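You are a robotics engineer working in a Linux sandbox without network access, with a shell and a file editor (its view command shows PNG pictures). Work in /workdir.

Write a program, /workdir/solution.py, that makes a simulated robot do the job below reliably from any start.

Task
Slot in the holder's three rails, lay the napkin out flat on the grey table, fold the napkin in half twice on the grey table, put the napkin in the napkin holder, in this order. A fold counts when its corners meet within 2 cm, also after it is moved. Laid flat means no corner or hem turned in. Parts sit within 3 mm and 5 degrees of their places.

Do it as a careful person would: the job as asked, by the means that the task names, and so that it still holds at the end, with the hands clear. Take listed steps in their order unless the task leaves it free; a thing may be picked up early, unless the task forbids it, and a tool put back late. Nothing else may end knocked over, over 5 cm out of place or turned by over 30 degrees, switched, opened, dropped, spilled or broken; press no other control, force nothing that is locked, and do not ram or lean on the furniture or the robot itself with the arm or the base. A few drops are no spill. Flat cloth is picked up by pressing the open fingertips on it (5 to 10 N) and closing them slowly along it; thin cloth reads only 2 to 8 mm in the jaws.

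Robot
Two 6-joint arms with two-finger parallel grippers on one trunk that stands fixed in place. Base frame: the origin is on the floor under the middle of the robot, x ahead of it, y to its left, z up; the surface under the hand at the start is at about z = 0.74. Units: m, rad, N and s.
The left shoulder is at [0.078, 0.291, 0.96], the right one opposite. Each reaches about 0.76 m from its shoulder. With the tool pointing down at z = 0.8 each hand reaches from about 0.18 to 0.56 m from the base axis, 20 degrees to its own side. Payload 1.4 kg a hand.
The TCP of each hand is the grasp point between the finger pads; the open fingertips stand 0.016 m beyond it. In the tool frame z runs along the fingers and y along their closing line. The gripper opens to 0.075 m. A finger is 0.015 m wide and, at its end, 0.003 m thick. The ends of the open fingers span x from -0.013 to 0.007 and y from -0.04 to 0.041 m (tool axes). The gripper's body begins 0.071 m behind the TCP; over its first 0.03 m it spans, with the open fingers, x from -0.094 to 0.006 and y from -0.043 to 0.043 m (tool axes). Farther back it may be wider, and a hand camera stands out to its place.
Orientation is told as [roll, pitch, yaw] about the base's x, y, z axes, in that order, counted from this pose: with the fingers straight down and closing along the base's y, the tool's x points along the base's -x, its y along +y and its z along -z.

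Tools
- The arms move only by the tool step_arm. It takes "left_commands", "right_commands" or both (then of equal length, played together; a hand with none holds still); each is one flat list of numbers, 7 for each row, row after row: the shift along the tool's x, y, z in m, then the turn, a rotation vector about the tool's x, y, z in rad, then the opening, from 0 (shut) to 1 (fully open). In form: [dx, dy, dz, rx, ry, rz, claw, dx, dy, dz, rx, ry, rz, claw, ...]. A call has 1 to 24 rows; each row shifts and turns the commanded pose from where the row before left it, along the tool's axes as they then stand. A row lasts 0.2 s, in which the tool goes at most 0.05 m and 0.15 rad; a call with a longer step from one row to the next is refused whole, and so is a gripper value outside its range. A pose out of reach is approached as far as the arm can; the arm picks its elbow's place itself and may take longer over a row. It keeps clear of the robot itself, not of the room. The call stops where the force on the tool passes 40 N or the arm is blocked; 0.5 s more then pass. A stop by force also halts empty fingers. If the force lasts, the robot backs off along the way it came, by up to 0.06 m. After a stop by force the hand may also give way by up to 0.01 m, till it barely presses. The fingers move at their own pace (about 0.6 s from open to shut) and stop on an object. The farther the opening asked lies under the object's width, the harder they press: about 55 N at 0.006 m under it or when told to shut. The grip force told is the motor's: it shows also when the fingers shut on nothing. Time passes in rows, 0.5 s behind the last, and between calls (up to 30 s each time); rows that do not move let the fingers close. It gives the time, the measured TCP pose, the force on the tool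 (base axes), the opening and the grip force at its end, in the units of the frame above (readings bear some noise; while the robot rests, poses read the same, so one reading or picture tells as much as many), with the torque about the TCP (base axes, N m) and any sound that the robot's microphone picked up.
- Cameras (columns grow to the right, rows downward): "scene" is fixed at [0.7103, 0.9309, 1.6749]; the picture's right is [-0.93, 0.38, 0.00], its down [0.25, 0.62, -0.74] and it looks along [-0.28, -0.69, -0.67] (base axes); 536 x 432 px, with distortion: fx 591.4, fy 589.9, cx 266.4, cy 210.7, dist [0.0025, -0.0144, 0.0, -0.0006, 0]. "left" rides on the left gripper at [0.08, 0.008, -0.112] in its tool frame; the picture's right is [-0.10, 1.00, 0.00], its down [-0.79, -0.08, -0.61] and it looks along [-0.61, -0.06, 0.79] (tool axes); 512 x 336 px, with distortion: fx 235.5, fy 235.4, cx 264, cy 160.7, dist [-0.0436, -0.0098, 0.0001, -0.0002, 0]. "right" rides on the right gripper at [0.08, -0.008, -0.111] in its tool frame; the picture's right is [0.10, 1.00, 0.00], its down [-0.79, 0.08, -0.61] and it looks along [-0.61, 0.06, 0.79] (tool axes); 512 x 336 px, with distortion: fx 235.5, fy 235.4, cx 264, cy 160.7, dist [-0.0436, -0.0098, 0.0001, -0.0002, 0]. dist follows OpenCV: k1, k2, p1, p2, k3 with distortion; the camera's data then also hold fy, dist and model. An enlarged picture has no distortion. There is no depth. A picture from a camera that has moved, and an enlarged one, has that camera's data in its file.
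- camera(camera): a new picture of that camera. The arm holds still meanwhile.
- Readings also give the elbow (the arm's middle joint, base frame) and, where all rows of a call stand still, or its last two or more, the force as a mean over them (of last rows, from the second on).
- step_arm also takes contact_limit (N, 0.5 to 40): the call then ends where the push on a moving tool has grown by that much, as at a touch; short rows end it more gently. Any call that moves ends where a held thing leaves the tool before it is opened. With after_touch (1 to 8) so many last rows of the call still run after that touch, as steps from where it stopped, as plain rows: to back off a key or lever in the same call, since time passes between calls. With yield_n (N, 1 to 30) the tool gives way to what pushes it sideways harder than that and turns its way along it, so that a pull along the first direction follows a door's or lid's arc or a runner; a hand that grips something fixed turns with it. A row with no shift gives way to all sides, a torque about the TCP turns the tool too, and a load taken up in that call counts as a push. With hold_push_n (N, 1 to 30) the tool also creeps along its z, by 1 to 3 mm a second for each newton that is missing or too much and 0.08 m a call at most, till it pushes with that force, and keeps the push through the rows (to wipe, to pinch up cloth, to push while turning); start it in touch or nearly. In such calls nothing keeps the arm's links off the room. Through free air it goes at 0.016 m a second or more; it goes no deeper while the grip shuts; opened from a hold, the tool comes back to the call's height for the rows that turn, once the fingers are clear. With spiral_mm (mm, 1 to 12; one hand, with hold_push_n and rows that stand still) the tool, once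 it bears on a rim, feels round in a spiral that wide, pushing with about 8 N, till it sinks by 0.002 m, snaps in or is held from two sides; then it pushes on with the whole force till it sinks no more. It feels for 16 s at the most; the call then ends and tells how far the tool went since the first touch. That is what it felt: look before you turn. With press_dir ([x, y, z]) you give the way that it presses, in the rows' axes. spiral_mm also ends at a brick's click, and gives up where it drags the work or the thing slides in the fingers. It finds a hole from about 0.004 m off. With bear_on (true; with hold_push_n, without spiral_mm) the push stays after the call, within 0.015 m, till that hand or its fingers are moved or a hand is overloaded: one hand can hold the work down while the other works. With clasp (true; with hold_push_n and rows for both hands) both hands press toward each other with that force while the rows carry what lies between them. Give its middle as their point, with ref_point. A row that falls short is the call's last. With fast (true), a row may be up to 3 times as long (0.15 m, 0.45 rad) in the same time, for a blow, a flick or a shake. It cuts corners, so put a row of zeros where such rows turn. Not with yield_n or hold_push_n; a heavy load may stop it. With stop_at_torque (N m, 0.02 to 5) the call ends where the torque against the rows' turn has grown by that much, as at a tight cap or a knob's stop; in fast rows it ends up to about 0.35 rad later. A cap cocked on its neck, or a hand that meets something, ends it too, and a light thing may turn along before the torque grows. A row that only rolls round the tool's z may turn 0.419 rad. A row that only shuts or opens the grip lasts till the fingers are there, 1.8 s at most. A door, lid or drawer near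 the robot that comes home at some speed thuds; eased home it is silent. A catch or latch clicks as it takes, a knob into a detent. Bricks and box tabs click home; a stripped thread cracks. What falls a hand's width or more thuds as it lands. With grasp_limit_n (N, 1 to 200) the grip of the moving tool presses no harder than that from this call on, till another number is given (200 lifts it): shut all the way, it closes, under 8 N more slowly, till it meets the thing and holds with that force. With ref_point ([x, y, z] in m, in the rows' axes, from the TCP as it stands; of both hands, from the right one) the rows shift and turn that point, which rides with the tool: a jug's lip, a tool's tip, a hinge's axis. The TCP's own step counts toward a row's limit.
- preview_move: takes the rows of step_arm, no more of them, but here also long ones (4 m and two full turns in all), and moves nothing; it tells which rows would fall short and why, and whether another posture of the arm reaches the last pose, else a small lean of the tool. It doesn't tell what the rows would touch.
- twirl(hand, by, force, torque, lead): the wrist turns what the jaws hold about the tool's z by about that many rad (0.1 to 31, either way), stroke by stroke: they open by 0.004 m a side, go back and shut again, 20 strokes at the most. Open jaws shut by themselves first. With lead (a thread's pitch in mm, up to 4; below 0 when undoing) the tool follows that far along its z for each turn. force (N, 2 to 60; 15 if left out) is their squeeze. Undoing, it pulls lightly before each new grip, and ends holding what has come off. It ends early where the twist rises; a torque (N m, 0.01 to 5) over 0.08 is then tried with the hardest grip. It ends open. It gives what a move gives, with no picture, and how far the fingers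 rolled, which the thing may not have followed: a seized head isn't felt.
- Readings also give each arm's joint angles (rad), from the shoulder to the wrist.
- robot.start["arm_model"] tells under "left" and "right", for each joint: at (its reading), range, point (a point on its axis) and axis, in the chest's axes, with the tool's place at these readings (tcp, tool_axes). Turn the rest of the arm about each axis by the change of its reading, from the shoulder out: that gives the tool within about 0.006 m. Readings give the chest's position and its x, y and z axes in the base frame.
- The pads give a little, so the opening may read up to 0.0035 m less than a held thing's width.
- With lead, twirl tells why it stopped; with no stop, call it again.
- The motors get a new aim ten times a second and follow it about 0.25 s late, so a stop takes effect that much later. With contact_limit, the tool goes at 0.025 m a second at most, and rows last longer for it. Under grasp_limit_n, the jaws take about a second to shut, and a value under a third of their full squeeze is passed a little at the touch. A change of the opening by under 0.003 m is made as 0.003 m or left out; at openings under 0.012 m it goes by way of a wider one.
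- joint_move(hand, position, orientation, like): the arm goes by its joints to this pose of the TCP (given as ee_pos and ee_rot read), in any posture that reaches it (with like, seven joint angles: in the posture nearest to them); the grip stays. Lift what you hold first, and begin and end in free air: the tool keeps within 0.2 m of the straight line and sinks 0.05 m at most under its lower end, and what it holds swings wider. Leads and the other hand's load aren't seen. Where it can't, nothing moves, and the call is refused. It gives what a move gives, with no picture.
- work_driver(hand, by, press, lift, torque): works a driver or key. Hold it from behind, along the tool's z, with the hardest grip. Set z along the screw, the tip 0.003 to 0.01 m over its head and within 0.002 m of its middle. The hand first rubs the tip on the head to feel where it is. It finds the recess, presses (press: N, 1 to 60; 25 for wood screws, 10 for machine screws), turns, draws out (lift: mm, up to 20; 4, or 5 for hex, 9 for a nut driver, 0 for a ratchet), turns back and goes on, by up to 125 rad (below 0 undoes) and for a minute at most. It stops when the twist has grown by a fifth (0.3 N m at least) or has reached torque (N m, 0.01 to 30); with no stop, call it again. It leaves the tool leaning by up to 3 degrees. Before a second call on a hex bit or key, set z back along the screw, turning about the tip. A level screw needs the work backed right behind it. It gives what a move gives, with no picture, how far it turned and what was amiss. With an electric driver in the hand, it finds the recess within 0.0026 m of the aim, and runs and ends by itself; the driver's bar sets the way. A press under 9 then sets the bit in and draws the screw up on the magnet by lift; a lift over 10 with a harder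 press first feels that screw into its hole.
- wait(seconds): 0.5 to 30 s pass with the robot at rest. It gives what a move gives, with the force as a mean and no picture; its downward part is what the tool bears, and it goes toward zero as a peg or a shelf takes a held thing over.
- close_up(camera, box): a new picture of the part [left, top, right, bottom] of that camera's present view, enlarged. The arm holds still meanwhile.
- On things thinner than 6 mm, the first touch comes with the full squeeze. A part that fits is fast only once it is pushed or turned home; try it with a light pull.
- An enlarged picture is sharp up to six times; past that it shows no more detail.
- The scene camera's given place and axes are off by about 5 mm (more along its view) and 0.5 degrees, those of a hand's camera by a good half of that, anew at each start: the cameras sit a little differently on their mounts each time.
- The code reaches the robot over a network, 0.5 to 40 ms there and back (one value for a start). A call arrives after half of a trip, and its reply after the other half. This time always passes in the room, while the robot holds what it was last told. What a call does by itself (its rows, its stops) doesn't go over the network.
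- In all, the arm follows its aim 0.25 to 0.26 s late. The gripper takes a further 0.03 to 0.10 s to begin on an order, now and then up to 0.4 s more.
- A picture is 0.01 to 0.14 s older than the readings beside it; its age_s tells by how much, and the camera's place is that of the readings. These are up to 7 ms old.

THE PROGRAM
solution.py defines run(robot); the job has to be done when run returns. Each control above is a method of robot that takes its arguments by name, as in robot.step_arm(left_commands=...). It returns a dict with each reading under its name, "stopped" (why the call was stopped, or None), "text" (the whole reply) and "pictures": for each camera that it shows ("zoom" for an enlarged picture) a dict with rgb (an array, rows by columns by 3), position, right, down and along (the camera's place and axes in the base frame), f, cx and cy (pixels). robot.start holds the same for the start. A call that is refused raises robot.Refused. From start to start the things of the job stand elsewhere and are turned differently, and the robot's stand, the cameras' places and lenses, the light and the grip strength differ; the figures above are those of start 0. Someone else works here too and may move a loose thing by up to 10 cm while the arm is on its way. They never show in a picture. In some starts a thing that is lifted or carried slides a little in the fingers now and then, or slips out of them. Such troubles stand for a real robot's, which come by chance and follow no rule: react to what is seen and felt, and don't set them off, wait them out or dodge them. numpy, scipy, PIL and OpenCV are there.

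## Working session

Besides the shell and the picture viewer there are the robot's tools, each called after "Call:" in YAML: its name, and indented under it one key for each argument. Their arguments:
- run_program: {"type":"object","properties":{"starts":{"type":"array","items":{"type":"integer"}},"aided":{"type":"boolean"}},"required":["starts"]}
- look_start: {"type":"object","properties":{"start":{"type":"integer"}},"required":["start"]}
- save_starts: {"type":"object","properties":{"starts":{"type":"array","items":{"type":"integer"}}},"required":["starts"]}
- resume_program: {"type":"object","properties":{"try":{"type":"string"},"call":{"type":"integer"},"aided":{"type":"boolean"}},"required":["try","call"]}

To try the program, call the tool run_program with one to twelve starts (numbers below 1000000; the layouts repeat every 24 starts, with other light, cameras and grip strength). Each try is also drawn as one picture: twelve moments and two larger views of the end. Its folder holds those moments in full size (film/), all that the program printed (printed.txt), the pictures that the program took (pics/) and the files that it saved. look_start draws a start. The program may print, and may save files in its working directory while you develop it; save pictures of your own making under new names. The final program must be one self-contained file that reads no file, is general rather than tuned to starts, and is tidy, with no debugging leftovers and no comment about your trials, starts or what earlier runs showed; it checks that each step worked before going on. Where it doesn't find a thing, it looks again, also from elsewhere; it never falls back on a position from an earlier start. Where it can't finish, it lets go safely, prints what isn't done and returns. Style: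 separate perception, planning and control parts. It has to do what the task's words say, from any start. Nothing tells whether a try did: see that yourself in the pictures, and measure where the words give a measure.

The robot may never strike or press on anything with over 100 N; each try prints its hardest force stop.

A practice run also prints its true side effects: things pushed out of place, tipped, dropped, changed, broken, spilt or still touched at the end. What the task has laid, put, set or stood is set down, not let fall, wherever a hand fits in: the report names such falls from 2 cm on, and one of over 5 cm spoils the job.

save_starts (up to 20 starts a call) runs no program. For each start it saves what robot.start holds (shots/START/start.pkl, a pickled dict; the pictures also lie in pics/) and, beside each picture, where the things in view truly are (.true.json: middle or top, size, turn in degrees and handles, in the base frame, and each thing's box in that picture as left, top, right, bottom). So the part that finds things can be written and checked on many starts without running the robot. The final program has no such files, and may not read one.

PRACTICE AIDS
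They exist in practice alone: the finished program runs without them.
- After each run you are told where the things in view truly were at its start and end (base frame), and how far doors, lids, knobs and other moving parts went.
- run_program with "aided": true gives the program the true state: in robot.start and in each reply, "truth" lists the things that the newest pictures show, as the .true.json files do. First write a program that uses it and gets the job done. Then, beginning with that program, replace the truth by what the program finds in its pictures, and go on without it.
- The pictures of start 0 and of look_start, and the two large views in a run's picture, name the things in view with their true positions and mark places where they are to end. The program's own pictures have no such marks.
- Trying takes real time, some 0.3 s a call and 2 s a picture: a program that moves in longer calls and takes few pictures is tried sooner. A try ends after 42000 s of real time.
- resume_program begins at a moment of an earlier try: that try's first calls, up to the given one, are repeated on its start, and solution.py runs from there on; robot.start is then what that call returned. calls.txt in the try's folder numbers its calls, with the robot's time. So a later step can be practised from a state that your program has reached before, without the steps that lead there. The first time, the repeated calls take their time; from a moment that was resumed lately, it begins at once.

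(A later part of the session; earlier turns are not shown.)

```bash
cd /workdir && cat parts/p00* parts/p05* parts/p10* parts/p46* parts/p60*
```

```text
"""Builds the napkin holder, spreads the napkin, folds it twice and puts it in the holder."""

import copy

import cv2
import numpy as np
from scipy import ndimage
from scipy.spatial.transform import Rotation

HANDS = ("left", "right")
TABLE_Z = 0.74
NEAREST_X = 0.21
STAND_FRONT, STAND_Z, STAND_HALF = 0.16, 0.82, 0.03

# The holder, measured from the middle of its underside.
BASE_HALF, BASE_TOP = 0.127, 0.008
MIRROR_HALF = 0.104
POST_AT, POST_HALF, POST_TOP = 0.115, 0.010, 0.038
CHEEK_TOP = 0.0275
PEARL_Z, PEARL_RADIUS = 0.0445, 0.007

RAIL_LENGTH, RAIL_WIDTH, RAIL_HEIGHT = 0.208, 0.012, 0.024
RAIL_HALF = np.array([RAIL_LENGTH, RAIL_WIDTH, RAIL_HEIGHT]) / 2
DEBUG = {}  #DEV

JAW_TRAVEL = 0.075
FINGERTIP = np.array([-0.003, 0.0, 0.016])
FINGER_SHAPE = ((0.005, 0, 0.016), (0.005, 0.003, 0.016), (-0.010, 0, 0.016), (0.015, 0.016, -0.05),
                (0.017, 0.019, -0.069), (-0.05, 0, -0.069), (0.0, 0.019, -0.075))

NAPKIN_SIDE = 0.33
import sys, os, time, pickle  #DEV
np.set_printoptions(precision=4, suppress=True, linewidth=190)  #DEV
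DEV = dict(pics=[], t0=time.time(), file=None, truth=None, tag='')  #DEV
def log(*a):  #DEV
    if DEV['file'] is None: DEV['file'] = open('log.txt', 'a', buffering=1) if '/runs/' in os.getcwd() else sys.stdout  #DEV
    print(*a, file=DEV['file'])  #DEV
def record(rig, camera, picture, reply, view):  #DEV
    watch()  #DEV
    DEV['truth'] = reply.get('truth', DEV['truth']); n = len(DEV['pics']); DEV['pics'].append(n)  #DEV
    os.makedirs('rec', exist_ok=True)  #DEV
    pic = dict(picture); pic['rgb'] = cv2.imencode('.png', picture['rgb'][..., ::-1])[1]  #DEV
    pickle.dump(dict(pic=pic, cam=camera, tag=DEV['tag'], grey=rig.grey[camera], truth=reply.get('truth'), fingers=np.packbits(view.fingers), cal=(view.pose.p, view.pose.R), tools={h: (a.pose.p, a.pose.R) for h, a in rig.arms.items()}, qs={h: a.q for h, a in rig.arms.items()}, lead={h: a.lead for h, a in rig.arms.items()}, lag={h: a.aim_q - a.q for h, a in rig.arms.items()}, r={k: v for k, v in rig.reply.items() if k not in ('pictures', 'text', 'truth')}), open(f'rec/{n:03d}.pkl', 'wb'))  #DEV
    log(f'  pic {n} {camera} {DEV["tag"]}')  #DEV
def trace(rig, chunks):  #DEV
    watch()  #DEV
    for l in rig.reply['text'].splitlines():  #DEV
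        if not l.startswith(('left_', 'right_', 'time_s', 'chest', 'left joints allow', 'right joints allow', 'truth', 'stops so far')): log('    TEXT', l[:300])  #DEV
    for a, c in chunks.items(): log(f"    t={rig.reply['time_s']:.1f} real={time.time()-DEV['t0']:.0f} {a.name[0]} n={len(c)} tip={(a.tip*1000).round(1)} miss={(a.miss*1000).round(1)} rot={np.degrees(rotvec(a.goal.R@a.pose.R.T)).round(1)} lag={((a.aim_q-a.q)*1000).round(0)} F={rig.reply[a.name+'_wrist_force']} w={a.width} gf={a.squeeze} {rig.reply['stopped'] or ''}")  #DEV
def truth(name): return [t for t in DEV['truth'] if t['name'] == name]  #DEV
def start_number(): return int(os.getcwd().split('start')[-1].split('_')[0])  #DEV
DEV['limit'] = 1500  #DEV
def watch():  #DEV
    if '/runs/' in os.getcwd() and time.time() - DEV['t0'] > DEV['limit']: raise KeyboardInterrupt('watchdog')  #DEV
class Counted:  #DEV
    def __init__(s, robot, n=0): s.r = robot; s.start = robot.start; s.Refused = robot.Refused; DEV['calls'] = n  #DEV
    def __getattr__(s, k):  #DEV
        def f(**kw): DEV['calls'] += 1; return getattr(s.r, k)(**kw)  #DEV
        return f  #DEV
def checkpoint(b, name, **extra):  #DEV
    c = b.calibration; d = dict(start=b.rig.robot.start, calls=DEV['calls'], state=c.state, spread=c.spread, reply={k: v for k, v in b.rig.reply.items() if k != 'pictures'}, slotted=[(p.p, p.R) for p in b.slotted], extra=extra, arms={h: {k: getattr(a, k) for k in ('aim_q', 'goal_q', 'lead', 'push', 'opening', 'motors')} for h, a in b.rig.arms.items()})  #DEV
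    pickle.dump(d, open(f'ck_{name}.pkl', 'wb')); log('CHECKPOINT', name, 'call', DEV['calls'])  #DEV
def restore(cls, robot, file):  #DEV
    DEV['t0'] = time.time(); d = pickle.load(open(file, 'rb')); r = Counted(robot, d['calls']); r.start = d['start']; b = cls(r)  #DEV
    b.calibration = c = Calibration(b.arms, Pose()); c.state, c.spread = d['state'], d['spread']; b.rig.read(d['reply']); b.slotted = [Pose(*p) for p in d['slotted']]  #DEV
    for h, a in b.rig.arms.items():  #DEV
        a.__dict__.update(d['arms'][h]); a.calibrate(c.state[c.part[a]][:6], c.state[c.part[a]][6:])  #DEV
    return b, d['extra']  #DEV
def napkin_truth(tag=''):  #DEV
    for t in (truth('napkin') if DEV['truth'] else [])[:1]:  #DEV
        oc = np.array(t['own_corners']); log('NAPKIN', tag, 'open', t['lies_open'], 'top', t['top_z'], (oc * 1000).round().astype(int).tolist(), 'sides', (np.linalg.norm(oc - np.roll(oc, 1, 0), axis=1) * 1000).round())  #DEV
def rail_truth(rail, holder):  #DEV
    if not DEV['truth']: return  #DEV
    H = [t for t in truth('napkin holder') if 'centre' in t]; R = truth('rhinestone rail')  #DEV
    if not H or not R: return log('    truth: none')  #DEV
    H = flat_pose(at_height(H[0]['centre'], TABLE_Z), np.radians(H[0]['yaw'] + 90)); mine = holder.inverse() @ rail  #DEV
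    t = min(R, key=lambda t: norm(H.inverse() @ t['centre'] - mine.p))  #DEV
    log('    truth: rail', ((H.inverse() @ t['centre']) * 1000).round(), 'yaw', t['yaw'], 'tilt', t['tilt'], t['foot_top_z'], 'believed', (mine.p * 1000).round(1), round(np.degrees(mine.yaw), 1), 'holder', H.p[:2], round(np.degrees(H.yaw)))  #DEV


# =============================================================================
# Geometry
# =============================================================================

UP = np.array([0.0, 0.0, 1.0])
FINGERS_DOWN = np.diag([-1.0, 1.0, -1.0])


def unit(v):
    v = np.asarray(v, float)
    return v / max(np.linalg.norm(v), 1e-12)


def norm(v):
    return float(np.linalg.norm(v))


def rot(vector):
    return cv2.Rodrigues(np.asarray(vector, float).reshape(3, 1))[0]


def rotvec(matrix):
    sine = np.array([matrix[2, 1] - matrix[1, 2], matrix[0, 2] - matrix[2, 0], matrix[1, 0] - matrix[0, 1]]) / 2
    angle = np.arctan2(norm(sine), (np.trace(matrix) - 1) / 2)
    return unit(sine) * angle if angle < 3 else Rotation.from_matrix(matrix).as_rotvec()


def heading(v):
    return float(np.arctan2(v[1], v[0]))


def direction(angle):
    return np.array([np.cos(angle), np.sin(angle), 0.0])


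def wrap(angle, period=2 * np.pi):
    return (angle + period / 2) % period - period / 2


def at_height(point, z):
    return np.array([point[0], point[1], z], float)


class Pose:
    """A rigid frame: origin p and axes R (columns)."""

    def __init__(self, p=(0.0, 0.0, 0.0), R=None):
        self.p = np.array(p, float)
        self.R = np.eye(3) if R is None else np.array(R, float)

    def __matmul__(self, other):
        if isinstance(other, Pose):
            return Pose(self.R @ other.p + self.p, self.R @ other.R)
        return np.asarray(other, float) @ self.R.T + self.p

    def inverse(self):
        return Pose(-self.R.T @ self.p, self.R.T)

    def shifted(self, shift):
        return Pose(self.p + shift, self.R)

    def turned(self, vector, pivot=None):
        pivot = self.p if pivot is None else pivot
        turn = rot(vector)
        return Pose(pivot + turn @ (self.p - pivot), turn @ self.R)

    def toward(self, other, part):
        return Pose(self.p + part * (other.p - self.p), self.R @ rot(part * rotvec(self.R.T @ other.R)))

    def error_to(self, other):
        """The shift and the turn, in base axes, that lead to another frame."""
        return np.r_[other.p - self.p, rotvec(other.R @ self.R.T)]

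    def gap(self, other):
        """Distance and angle to another frame."""
        return norm(other.p - self.p), norm(rotvec(self.R.T @ other.R))

    @property
    def yaw(self):
        return heading(self.R[:, 0])


def flat_pose(point, yaw):
    return Pose(point, rot(yaw * UP))


def tool_axes(yaw, lean=(0.0, 0.0)):
    """Fingers down and turned by yaw, then leaning toward the level vector lean by its length."""
    return rot([lean[1], -lean[0], 0.0]) @ rot(yaw * UP) @ FINGERS_DOWN


# =============================================================================
# Planning: taking rails and slotting them in
# =============================================================================

SEATED_Z = BASE_TOP + RAIL_HEIGHT / 2
RAIL_GRIP = tip_pose([0.063, 0.0, 0.0], np.diag([1.0, -1.0, -1.0]))


class Slot:
    """A rail's place in the holder. The hand holds the rail near its +x end and tips its top toward side * y."""

    def __init__(self, name, point, yaw, side):
        self.name, self.place, self.side = name, flat_pose([*point, SEATED_Z], yaw), side
        self.pearl = self.place @ [POST_AT, 0.0, PEARL_Z - SEATED_Z]

    def rail_at(self, roll, pitch, along, across, height):
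        """A tilted rail, in the holder's axes. Its lowest corner lies so far from the slot's end, middle and mouth."""
        axes = rot([0.0, pitch, 0.0]) @ rot([-self.side * roll, 0.0, 0.0])
        corner = np.array([RAIL_HALF[0] + along, self.side * across, CHEEK_TOP - SEATED_Z + height])
        return self.place @ Pose(corner - axes @ (RAIL_HALF * [1, self.side, -1]), axes)

    def least_roll(self, arm, holder, hold, height):
        """How far the rail must be tipped for the arm to reach the slot at this height."""
        for roll in np.arange(0.0, 0.6, 0.02):
            pose = holder @ self.rail_at(roll, 0.0, 0.0, 0.0, height) @ hold
            if arm.chain.reaches(pose.shifted(0.004 * outward(arm, pose.p))):
                break
        return roll


SLOTS = (Slot("far", (POST_AT, 0.0), np.pi / 2, 1), Slot("left", (0.0, POST_AT), np.pi, -1),
         Slot("right", (0.0, -POST_AT), np.pi, 1))


def end_for_end(rail):
    return rail.turned(np.pi * rail.R[:, 2])


def rail_grasp(arm, rail, holder):
    """The rail's pose with +x toward the end to hold, the tool's pose there, and the cost. None if out of reach."""
    options = []
    for turned in (rail, end_for_end(rail)):
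        for roll in (0.0, 0.1, -0.1, 0.2, -0.2, 0.3, -0.3, 0.38, -0.38):
            pose = turned @ RAIL_GRIP.turned([roll, 0.0, 0.0], RAIL_GRIP @ FINGERTIP)
            solved = [arm.chain.solve(backed_off(pose, back)) for back in (0.0, 0.04)]
            if all(reached and arm.chain.off_stand(q) > 0.014 for q, reached in solved):
                options.append((turned, pose, 4 * abs(roll) + 0.3 * abs(solved[0][0][5])))
                break
    return min(options, key=lambda option: option[2], default=None)


# =============================================================================
# Control: the arms
# =============================================================================

class Halt(Exception):
    """A step that cannot be finished."""


class Arm:
    """One arm's readings and commands.

    goal is where the tool is meant to be. The pose that the robot is told, aim, leads it by
    what the joints' friction takes, and by what a wanted push on the work takes."""

    BEHIND = np.array([-10, -27, -13, -16, -15, -18]) * 1e-3
    AHEAD = np.array([10, 20, 15, 13, 15, 18]) * 1e-3
    PLAY = np.array([3.2, 1.1, 0.0, 1.6, 2.5, 3.7]) * 1e-3
    STIFFNESS = np.array([80.0, 80.0, 80.0, 10.0, 10.0, 10.0])

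    def __init__(self, name, start):
        self.name, self.side = name, 1 if name == "left" else -1
        chest = Pose(start["chest position"], np.array(start["chest axes"]).T)
        self.told = self.chain = Chain(start["arm_model"][name], chest)
        tool = Pose(start[name + "_ee_pos"], Rotation.from_euler("xyz", start[name + "_ee_rot"]).as_matrix() @ FINGERS_DOWN)
        self.told_mount = self.mount = tool.inverse() @ View(start["pictures"][name]).pose
        self.opening, self.lead = JAW_TRAVEL, np.zeros(6)
        self.read(start)
        self.restart()

    def read(self, reply):
        self.motors = np.array(reply[self.name + "_joint angles"])[Chain.MOVING]
        self.width = reply[self.name + "_gripper_width"]
        self.squeeze = reply[self.name + "_gripper_force"]

    def read_camera(self, camera):
        """Takes the joint angles from the pose that is told with a picture."""
        tool, slopes = self.told.jacobian(self.motors)
        error = tool.error_to(camera @ self.told_mount.inverse())
        self.motors = self.motors + np.linalg.lstsq(slopes, error, rcond=1e-3)[0]

    def calibrate(self, offsets, mount):
        self.chain = self.told.offset_by(offsets)
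        self.mount = self.told_mount.turned(mount[3:]).shifted(mount[:3])
        self.goal = self.chain.forward(self.goal_q)

    @property
    def q(self):
        return self.motors - self.PLAY * np.clip(self.lead / self.AHEAD, -1, 1)

    @property
    def pose(self):
        return self.chain.forward(self.q)

    def restart(self):
        """Takes the command to lie where the arm is."""
        self.aim_q, self.lead, self.push = self.motors, np.zeros(6), np.zeros(3)
        self.stay()

    def stay(self):
        """Makes the place that the arm has got to its goal."""
        self.goal_q, self.goal = self.q, self.pose

    def advance(self, q, push):
        """Moves the goal on to these joint angles, and gives the aim that brings the arm there."""
        self.lead = np.clip(self.lead + 5 * (q - self.goal_q), self.BEHIND, self.AHEAD)
        (self.goal, slopes), self.goal_q, self.push = self.chain.jacobian(q), q, push
        return q + self.lead + slopes[:3].T @ push / self.STIFFNESS

    def trim(self):
        """The aim that takes out what is left of the error in free air."""
        error = self.goal_q - self.q
        lag = np.clip(self.aim_q - self.q, 1.6 * self.BEHIND, 1.6 * self.AHEAD)
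        self.aim_q = self.q + lag
        lead = np.where(error > 0, np.maximum(lag, 0.8 * self.AHEAD), np.minimum(lag, 0.8 * self.BEHIND))
        self.lead = np.where(np.abs(error) > 0.0015, lead, lag - error)
        return self.goal_q + self.lead

    @property
    def tip(self):
        return self.pose @ FINGERTIP

    @property
    def miss(self):
        return self.goal @ FINGERTIP - self.tip


class Way:
    """A waypoint: the tool's pose, the jaws' opening and the force to push with. None keeps the pose or opening."""

    def __init__(self, pose=None, opening=None, push=(0.0, 0.0, 0.0), swing=False):
        self.pose, self.opening, self.push, self.swing = pose, opening, np.array(push, float), swing


class Rig:
    """The robot's arms and cameras."""

    def __init__(self, robot):
        self.robot = robot
        self.arms = {name: Arm(name, robot.start) for name in HANDS}
        self.left, self.right = self.arms["left"], self.arms["right"]
        self.grey = {name: View(picture).grey for name, picture in robot.start["pictures"].items()}
        self.reply = robot.start

    def other(self, arm):
        return self.left if arm is self.right else self.right

    def read(self, reply):
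        self.reply = reply
        for arm in self.arms.values():
            arm.read(reply)

    def look(self, camera, box=None):
        if box is None:
            reply = self.robot.camera(camera=camera)
        else:
            reply = self.robot.close_up(camera=camera, box=[int(v) for v in box])
        picture = reply["pictures"][camera if box is None else "zoom"]
        view = View(picture, self.grey[camera])
        if camera in self.arms:
            arm = self.arms[camera]
            arm.read_camera(view.pose)
            view.pose = arm.pose @ arm.mount
            view.mark_fingers(arm.pose, arm.width)
        for arm in self.arms.values():
            if arm.name != camera:
                view.mark_balls(arm.chain.body(arm.q))
        record(self, camera, picture, reply, view)  #DEV
        return view

    def move(self, *legs, speed=0.035, settle=0.0, free=True, **options):
        """Runs legs, each a dict from arm to Way, the arms in step. speed is in metres a row.

        With settle, it corrects the end till it is that near. A move in free air that falls short
        is tried once more. Tells whether it ran to its end."""
        tracks = {arm: [] for arm in self.arms.values() if any(arm in leg for leg in legs)}
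        for number, leg in enumerate(legs):
            count = max(self.rows_for(arm, way, speed) for arm, way in leg.items())
            parts = np.arange(1, count + 1) / count
            if number == len(legs) - 1 and count > 1:
                parts = np.r_[parts[:-1], 1 - 0.3 / count, 1.0]
            for arm, track in tracks.items():
                track += self.track(arm, leg.get(arm, Way(push=arm.push)), parts)
        ends = {arm: Way(arm.goal, arm.opening) for arm in tracks}
        done = self.play(tracks, **options)
        if free and not done and not self.reply["stopped"]:
            done = self.move(ends, speed=speed, free=False)
        if done and settle:
            self.settle(list(tracks), settle)
        return done

    def go(self, arm, pose=None, opening=None, push=(0.0, 0.0, 0.0), swing=False, **options):
        return self.move({arm: Way(pose, opening, push, swing)}, **options)

    def shake(self, arms, shifts):
        """Jerks the arms through these shifts from where they are, one a row."""
        tracks = {}
        for arm in arms:
            home = arm.goal
            tracks[arm] = [row for shift in shifts for row in self.track(arm, Way(home.shifted(shift)), [1.0])]
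        return self.play(tracks, fast=True)

    def settle(self, arms, within, tries=3):
        for _ in range(tries):
            off = [arm for arm in arms if norm(arm.miss) > within or arm.goal.gap(arm.pose)[1] > 8 * within]
            if not off:
                return
            self.play({arm: [(arm.trim(), arm.opening)] for arm in off})

    @staticmethod
    def rows_for(arm, way, speed):
        q = arm.goal_q if way.pose is None else arm.chain.solve(way.pose, None if way.swing else arm.goal_q)[0]
        shift, turn = arm.goal.gap(arm.chain.forward(q))
        turn = max(turn, np.abs(q - arm.goal_q).max() * (1.0 if way.swing else 0.5))
        jaws = 0.0 if way.opening is None else abs(way.opening - arm.opening)
        return int(np.ceil(max(shift / speed, turn / min(0.13, 6 * speed), norm(way.push - arm.push) / 4,
                               jaws / speed if speed < 0.01 else 0.0, 0.5)))

    @staticmethod
    def track(arm, way, parts):
        """The aims and openings of one leg: straight, or by the joints if it is a swing."""
        begin, begin_q, push, opening = arm.goal, arm.goal_q, arm.push, arm.opening
        end = begin if way.pose is None else way.pose
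        end_q = arm.chain.solve(end)[0] if way.swing else None
        arm.opening = opening if way.opening is None else float(np.clip(way.opening, 0, JAW_TRAVEL))
        rows = []
        for part in parts:
            if way.swing:
                q = begin_q + part * (end_q - begin_q)
            else:
                q = arm.chain.solve(begin.toward(end, part), arm.goal_q)[0]
                if part == 1 and norm(arm.chain.forward(q) @ FINGERTIP - end @ FINGERTIP) > .004: log('UNREACHED', arm.name, end.p, arm.chain.forward(q).gap(end))  #DEV
            rows.append((arm.advance(q, push + part * (way.push - push)), opening + part * (arm.opening - opening)))
        return rows

    def play(self, tracks, **options):
        """Sends tracks of (aim, opening) as rows that keep to the robot's limits."""
        rows = {arm: [] for arm in tracks}
        last = {arm: arm.aim_q for arm in tracks}
        for aims in zip(*tracks.values()):
            gaps = [arm.told.forward(last[arm]).gap(arm.told.forward(q)) for arm, (q, _) in zip(tracks, aims)]
            count = int(np.ceil(max(max(shift / 0.047, turn / 0.143, 0.5) for shift, turn in gaps) / (3 if options.get("fast") else 1)))
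            for arm, (q, opening) in zip(tracks, aims):
                for before, after in zip(np.linspace(last[arm], q, count + 1), np.linspace(last[arm], q, count + 1)[1:]):
                    step = arm.told.forward(before).inverse() @ arm.told.forward(after)
                    rows[arm].append((after, [*step.p, *rotvec(step.R), opening / JAW_TRAVEL]))
                last[arm] = q
        for first in range(0, len(next(iter(rows.values()))), 24):
            chunks = {arm: rows[arm][first:first + 24] for arm in rows}
            self.read(self.robot.step_arm(**{arm.name + "_commands": [float(v) for _, row in chunk for v in row]
                                             for arm, chunk in chunks.items()}, **options))
            for arm, chunk in chunks.items():
                arm.aim_q = chunk[-1][0]
            trace(self, chunks)  #DEV
            if self.reply["stopped"]:
                for arm in chunks:
                    arm.restart()
                return False
            short = [arm for arm in chunks if arm.name + " hand out of reach" in self.reply["text"]]
            if short:
                for arm in chunks:
                    self.resync(arm)
                return False
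        return True

    def resync(self, arm):
        """Sets the robot's command to where the arm is, after rows that fell short."""
        arm.restart()
        try:
            self.read(self.robot.joint_move(hand=arm.name, position=self.reply[arm.name + "_ee_pos"],
                                            orientation=self.reply[arm.name + "_ee_rot"],
                                            like=self.reply[arm.name + "_joint angles"]))
            log('  RESYNC', arm.name, ((arm.aim_q - arm.motors) * 1000).round(), self.reply['time_s'], self.reply['text'][:200] if self.reply['stopped'] else '')  #DEV
        except self.robot.Refused as error:
            log('  RESYNC refused', error)  #DEV
            pass
```

```bash
cd /workdir && cat parts/p70* parts/p76* exp.py
```

```text
# =============================================================================
# The job: looking round
# =============================================================================

class Bench:
    """The robot at the table: gets about, looks, and keeps track of the holder."""

    TRAVEL_Z = TABLE_Z + 0.11

    def __init__(self, robot):
        self.rig = Rig(robot)
        self.arms = list(self.rig.arms.values())
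        self.calibration = None
        self.slotted = []

    @property
    def holder(self):
        return self.calibration.holder

    @property
    def keep_out(self):
        """The part of the table's plan beyond the holder, where other pink things stand."""
        return TABLE_CHART.points(TABLE_Z)[..., 1] > self.holder.p[1] + BASE_HALF

    def travel(self, goals, opening=None, settle=0.0):
        """Takes the arms to these poses, rising clear of the table first and keeping clear of each other."""
        rise = {arm: Way(arm.goal.shifted((self.TRAVEL_Z - arm.tip[2]) * UP)) for arm in goals
                if arm.tip[2] < self.TRAVEL_Z - 0.03}
        joints = {arm: arm.chain.solve(rise[arm].pose, arm.goal_q)[0] if arm in rise else arm.goal_q for arm in self.arms}
        singly = [{arm: pose} for arm, pose in goals.items()]
        aside = {arm: rest_pose(arm) for arm in self.arms if arm in goals or arm.tip[2] > self.TRAVEL_Z - 0.03 and arm.opening > 0}
        routes = [[goals], singly, singly[::-1]] + [[{arm: pose}, goals] for arm, pose in aside.items()] + [[aside, goals]]
        best = (-np.inf, None)
        for route in routes:
            gap = route_clearance(joints, [{arm: arm.chain.solve(pose)[0] for arm, pose in stage.items()} for stage in route])
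            best = (gap, route) if gap > best[0] + 0.003 else best
            if gap > 0.025:
                break
        if best[0] < .025 or best[1] is not routes[0]: log(f'  ROUTE gap {best[0]:.3f}', [[a.name for a in s] for s in best[1]])  #DEV
        swings = [{arm: Way(pose, opening if arm in goals else None, swing=True) for arm, pose in stage.items()} for stage in best[1]]
        return self.rig.move(*([rise] if rise else []), *swings, speed=0.04, settle=settle)

    def rest(self, arms):
        away = {arm: rest_pose(arm) for arm in arms if norm(rest_pose(arm).p - arm.pose.p) > 0.03}
        if away:
            self.travel(away)

    def sight_holder(self, arm, view):
        """Measures the holder in a hand's picture. Gives its pose in that picture, or None."""
        slack = np.r_[[0.02] * 3, [0.08] * 3]
        rails = [self.holder @ place for place in self.slotted]
        guess, score = spot_holder(view, self.holder)
        if score < 0.12:
            return None
        seen, agree, spread = fit_holder(view, guess, slack, rails=rails)
        log(f'  holder {arm.name} score {score:.2f} agree {agree}')  #DEV
        if agree < 90:
            return None
        self.calibration.add_holder(arm, view, seen, spread)
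        return seen

    def find_holder(self):
        """Finds the holder, and learns from pictures of it where the hands truly are."""
        DEV['tag'] = 'cal'  #DEV
        self.rest(self.arms)
        holder, score = max((spot_holder(self.rig.look(camera)) for camera in ("scene",) + HANDS), key=lambda s: s[1])
        if score < 0.15:
            raise Halt("the holder was not found")
        self.calibration = Calibration(self.arms, holder)
        for arm in (self.rig.right, self.rig.left):
            views = []
            for turn, height in ((0.0, 0.36), (1.3, 0.34), (0.7, 0.25), (-0.7, 0.25), (-1.4, 0.34)):
                pose = view_pose(arm, self.holder.p, heading(outward(arm, self.holder.p)) + turn * arm.side, height)
                if pose is not None:
                    self.travel({arm: pose})
                    views.append(self.rig.look(arm.name))
                    self.sight_holder(arm, views[-1])
            self.calibration.add_fingertips(arm, views)
            if arm is self.rig.right:
                self.rest([arm])
        log('CAL', (self.calibration.state * 1000).round(0))  #DEV

    def survey(self, near):
        """Looks at the napkin from both sides, and again where part of it was not seen."""
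        rig, sights, napkin = self.rig, [], None
        goals = {arm: view_pose(arm, near + [0.0, 0.1 * arm.side, 0.0], -arm.side * np.pi / 2, 0.36, 0.5)
                 for arm in self.arms}
        for _ in range(5):
            goals = {arm: pose for arm, pose in goals.items() if pose is not None}
            if not goals:
                break
            self.travel(goals, JAW_TRAVEL)
            sights += [Sight(rig.look(arm.name)) for arm in goals]
            napkin = Napkin(sights, self.keep_out)
            if not napkin.found or len(napkin.unseen) < 40:
                break
            gap = napkin.unseen[np.linalg.norm(napkin.unseen - napkin.unseen.mean(axis=0), axis=1).argmin()]
            arm = rig.left if gap[1] > 0.05 else rig.right
            self.rest([rig.other(arm)])
            goals = {arm: view_pose(arm, gap, heading(outward(arm, gap)), 0.35)}
        return napkin


# =============================================================================
# The job: the rails
# =============================================================================

class RailFitter:
    """Takes the rails from the table with the left hand and slots them into the holder."""

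    OPENING = 0.028
    ON_TABLE = np.array([0.015, 0.01, 0.002, 0.005, 0.005, 0.05])
    IN_HAND = np.array([0.008, 0.002, 0.001, 0.003, 0.005, 0.005])
    HOLDER_NEAR = np.array([0.008, 0.008, 0.002, 0.008, 0.008, 0.015])

    def __init__(self, bench):
        self.bench, self.rig, self.arm = bench, bench.rig, bench.rig.left

    def standing_rails(self, view):
        fits = [fit_rail(view, rail, self.ON_TABLE) for rail in spot_rails(view, self.bench.holder.p - [0.15, 0.0, 0.0])]
        return [rail for rail in fits if rail is not None]

    def find_loose(self):
        bench, arm = self.bench, self.arm
        for shift in ((-0.2, 0.06, 0.0), (-0.2, -0.1, 0.0)):
            bench.travel({arm: view_pose(arm, bench.holder.p + shift, -np.pi / 2, 0.33, 0.45)}, JAW_TRAVEL)
            DEV['tag'] = 'rails'  #DEV
            rails = [rail for rail in self.standing_rails(self.rig.look(arm.name))
                     if np.abs(bench.holder.inverse() @ rail.p)[:2].max() > BASE_HALF]
            if rails:
                break
        return rails

    def pick(self, rail):
        """Takes the rail. Gives the tool's pose in the rail's axes, or None."""
        rig, arm = self.rig, self.arm
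        rail, pose, _ = rail_grasp(arm, rail, self.bench.holder)
        self.bench.travel({arm: backed_off(pose, 0.08)}, self.OPENING)
        for back in (0.025, 0.0):
            DEV['tag'] = 'aim'  #DEV
            seen = fit_rail(rig.look(arm.name), rail, self.ON_TABLE, (14, 6, 3))
            if seen is None:
                log('  aim: none')  #DEV
                return None
            log('  aim', ((seen.p - rail.p) * 1000).round(1), f'{np.degrees(wrap(seen.yaw - rail.yaw)):.1f}')  #DEV
            seen = flat_pose(at_height(seen.p, rail.p[2]), seen.yaw)
            rail, pose = seen, seen @ rail.inverse() @ pose
            rig.go(arm, backed_off(pose, back), speed=0.02, settle=0.0015)
        rig.move({arm: Way(opening=0.0)}, {arm: Way()})
        rig.move({arm: Way(arm.goal.shifted(0.015 * UP))}, {arm: Way(arm.goal.shifted(0.062 * UP))}, speed=0.02)
        DEV['tag'] = 'held'  #DEV
        return self.hold_in(rig.look(arm.name), RAIL_GRIP)

    def hold_in(self, view, hold):
        """The tool's pose in the axes of the rail that it holds, by a picture. None if it holds none."""
        arm = self.arm
        if arm.width < 0.007:
            log('  LOST', arm.width)  #DEV
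            return None
        rail = fit_rail(view, arm.pose @ Pose([hold.p[0], *RAIL_GRIP.p[1:]], RAIL_GRIP.R).inverse(), self.IN_HAND)
        if rail is None: log('  hold: not seen')  #DEV
        hold = hold if rail is None else rail.inverse() @ arm.pose
        log('  hold', ((hold.p - RAIL_GRIP.p) * 1000).round(1), np.degrees(rotvec(hold.R @ RAIL_GRIP.R.T)).round(1), f'w {arm.width}')  #DEV
        return hold

    def holder_in(self, view, slot, hold):
        """The holder's pose in a picture from close over the slot, or None."""
        bench = self.bench
        rails = [self.arm.pose @ hold.inverse()] + [bench.holder @ place for place in bench.slotted]
        seen, agree, _ = fit_holder(view, bench.holder, self.HOLDER_NEAR, (7, 4, 2), rails, slot.pearl)
        log('  holder', slot.name, f'agree {agree}', (bench.holder.error_to(seen) * 1000).round(1)); rail_truth(rails[0], seen)  #DEV
        return seen if agree >= 20 else None

    def insert(self, slot, hold):
        bench, rig, arm = self.bench, self.rig, self.arm
        holder = bench.holder
        roll = max(0.2, slot.least_roll(arm, holder, hold, 0.035))

        def way(*where, push=(0.0, 0.0, 0.0), opening=None):
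            force = (holder @ slot.place).R @ (np.array(push) * [1, slot.side, 1])
            return {arm: Way(holder @ slot.rail_at(*where) @ hold, opening, force)}

        def state(tag):  #DEV
            DEV['tag'] = tag; v = rig.look('left'); h = self.holder_in(v, slot, hold) or holder; r = (h @ slot.place).inverse() @ arm.pose @ hold.inverse()  #DEV
            log('  STATE', slot.name, tag, (r.p * 1000).round(1), np.degrees(rotvec(r.R)).round(1), rig.reply['left_wrist_force'], arm.width)  #DEV

        rig.move(way(roll, 0.1, -0.002, -0.0015, 0.036), speed=0.03)
        for height in (0.018, 0.016):
            DEV['tag'] = 'over'  #DEV
            view = rig.look(arm.name)
            hold = self.hold_in(view, hold)
            if hold is None:
                return False
            holder = self.holder_in(view, slot, hold) or holder
            rig.move(way(roll, 0.1, -0.003, -0.0015, height), speed=0.012, settle=0.001)
        rig.move(way(roll, 0.1, -0.003, -0.0015, -0.002), way(roll, 0.1, 0.002, -0.0015, -0.002, push=(1.5, 0, 0)), speed=0.006, free=False)
        state('post')  #DEV
        rig.move(way(roll, -0.005, 0.002, -0.0015, -0.004, push=(1.5, 0, -2)), speed=0.004, free=False)
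        state('level')  #DEV
        rig.move(way(roll, -0.015, 0.0, 0.007, -0.006, push=(0, 1.5, -3)), speed=0.003, free=False)
        state('wedged')  #DEV
        last = slot.least_roll(arm, holder, hold, -0.01)
        if last < 0.05:
            rig.move(way(last, -0.01, 0.0, 0.006, -0.008, push=(0, 0, -4)), way(last, 0.0, 0.0, 0.006, -0.0195, push=(0, 0, -5)), speed=0.005, free=False)
            state('down')  #DEV
        arm.stay()
        rig.move({arm: Way(opening=0.019)}, {arm: Way()}, speed=0.008, free=False)
        state('open')  #DEV
        rig.move({arm: Way(backed_off(arm.goal, 0.02))}, {arm: Way(backed_off(arm.goal, 0.07))}, speed=0.02)
        state('clear')  #DEV
        return True
def run(robot):
    DEV['limit']=900; DEV['truth']=robot.start.get('truth')
    b=Bench(Counted(robot)); rig=b.rig; b.find_holder(); f=RailFitter(b)
    checkpoint(b,'cal')
    for slot in SLOTS:
        for k in range(2):
            rails=f.find_loose(); log('RAILS',[(r.p[:2].round(3).tolist(),round(np.degrees(r.yaw))) for r in rails])
            if not rails: break
            hold=f.pick(max(rails,key=lambda r:r.p[0]))
            if hold is not None: break
        if not rails or hold is None: break
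        if not f.insert(slot,hold): break
        b.slotted.append(slot.place)
    DEV['tag']='end'; b.travel({rig.left:view_pose(rig.left,b.holder.p,0,.33)},JAW_TRAVEL); rig.look('left')
```

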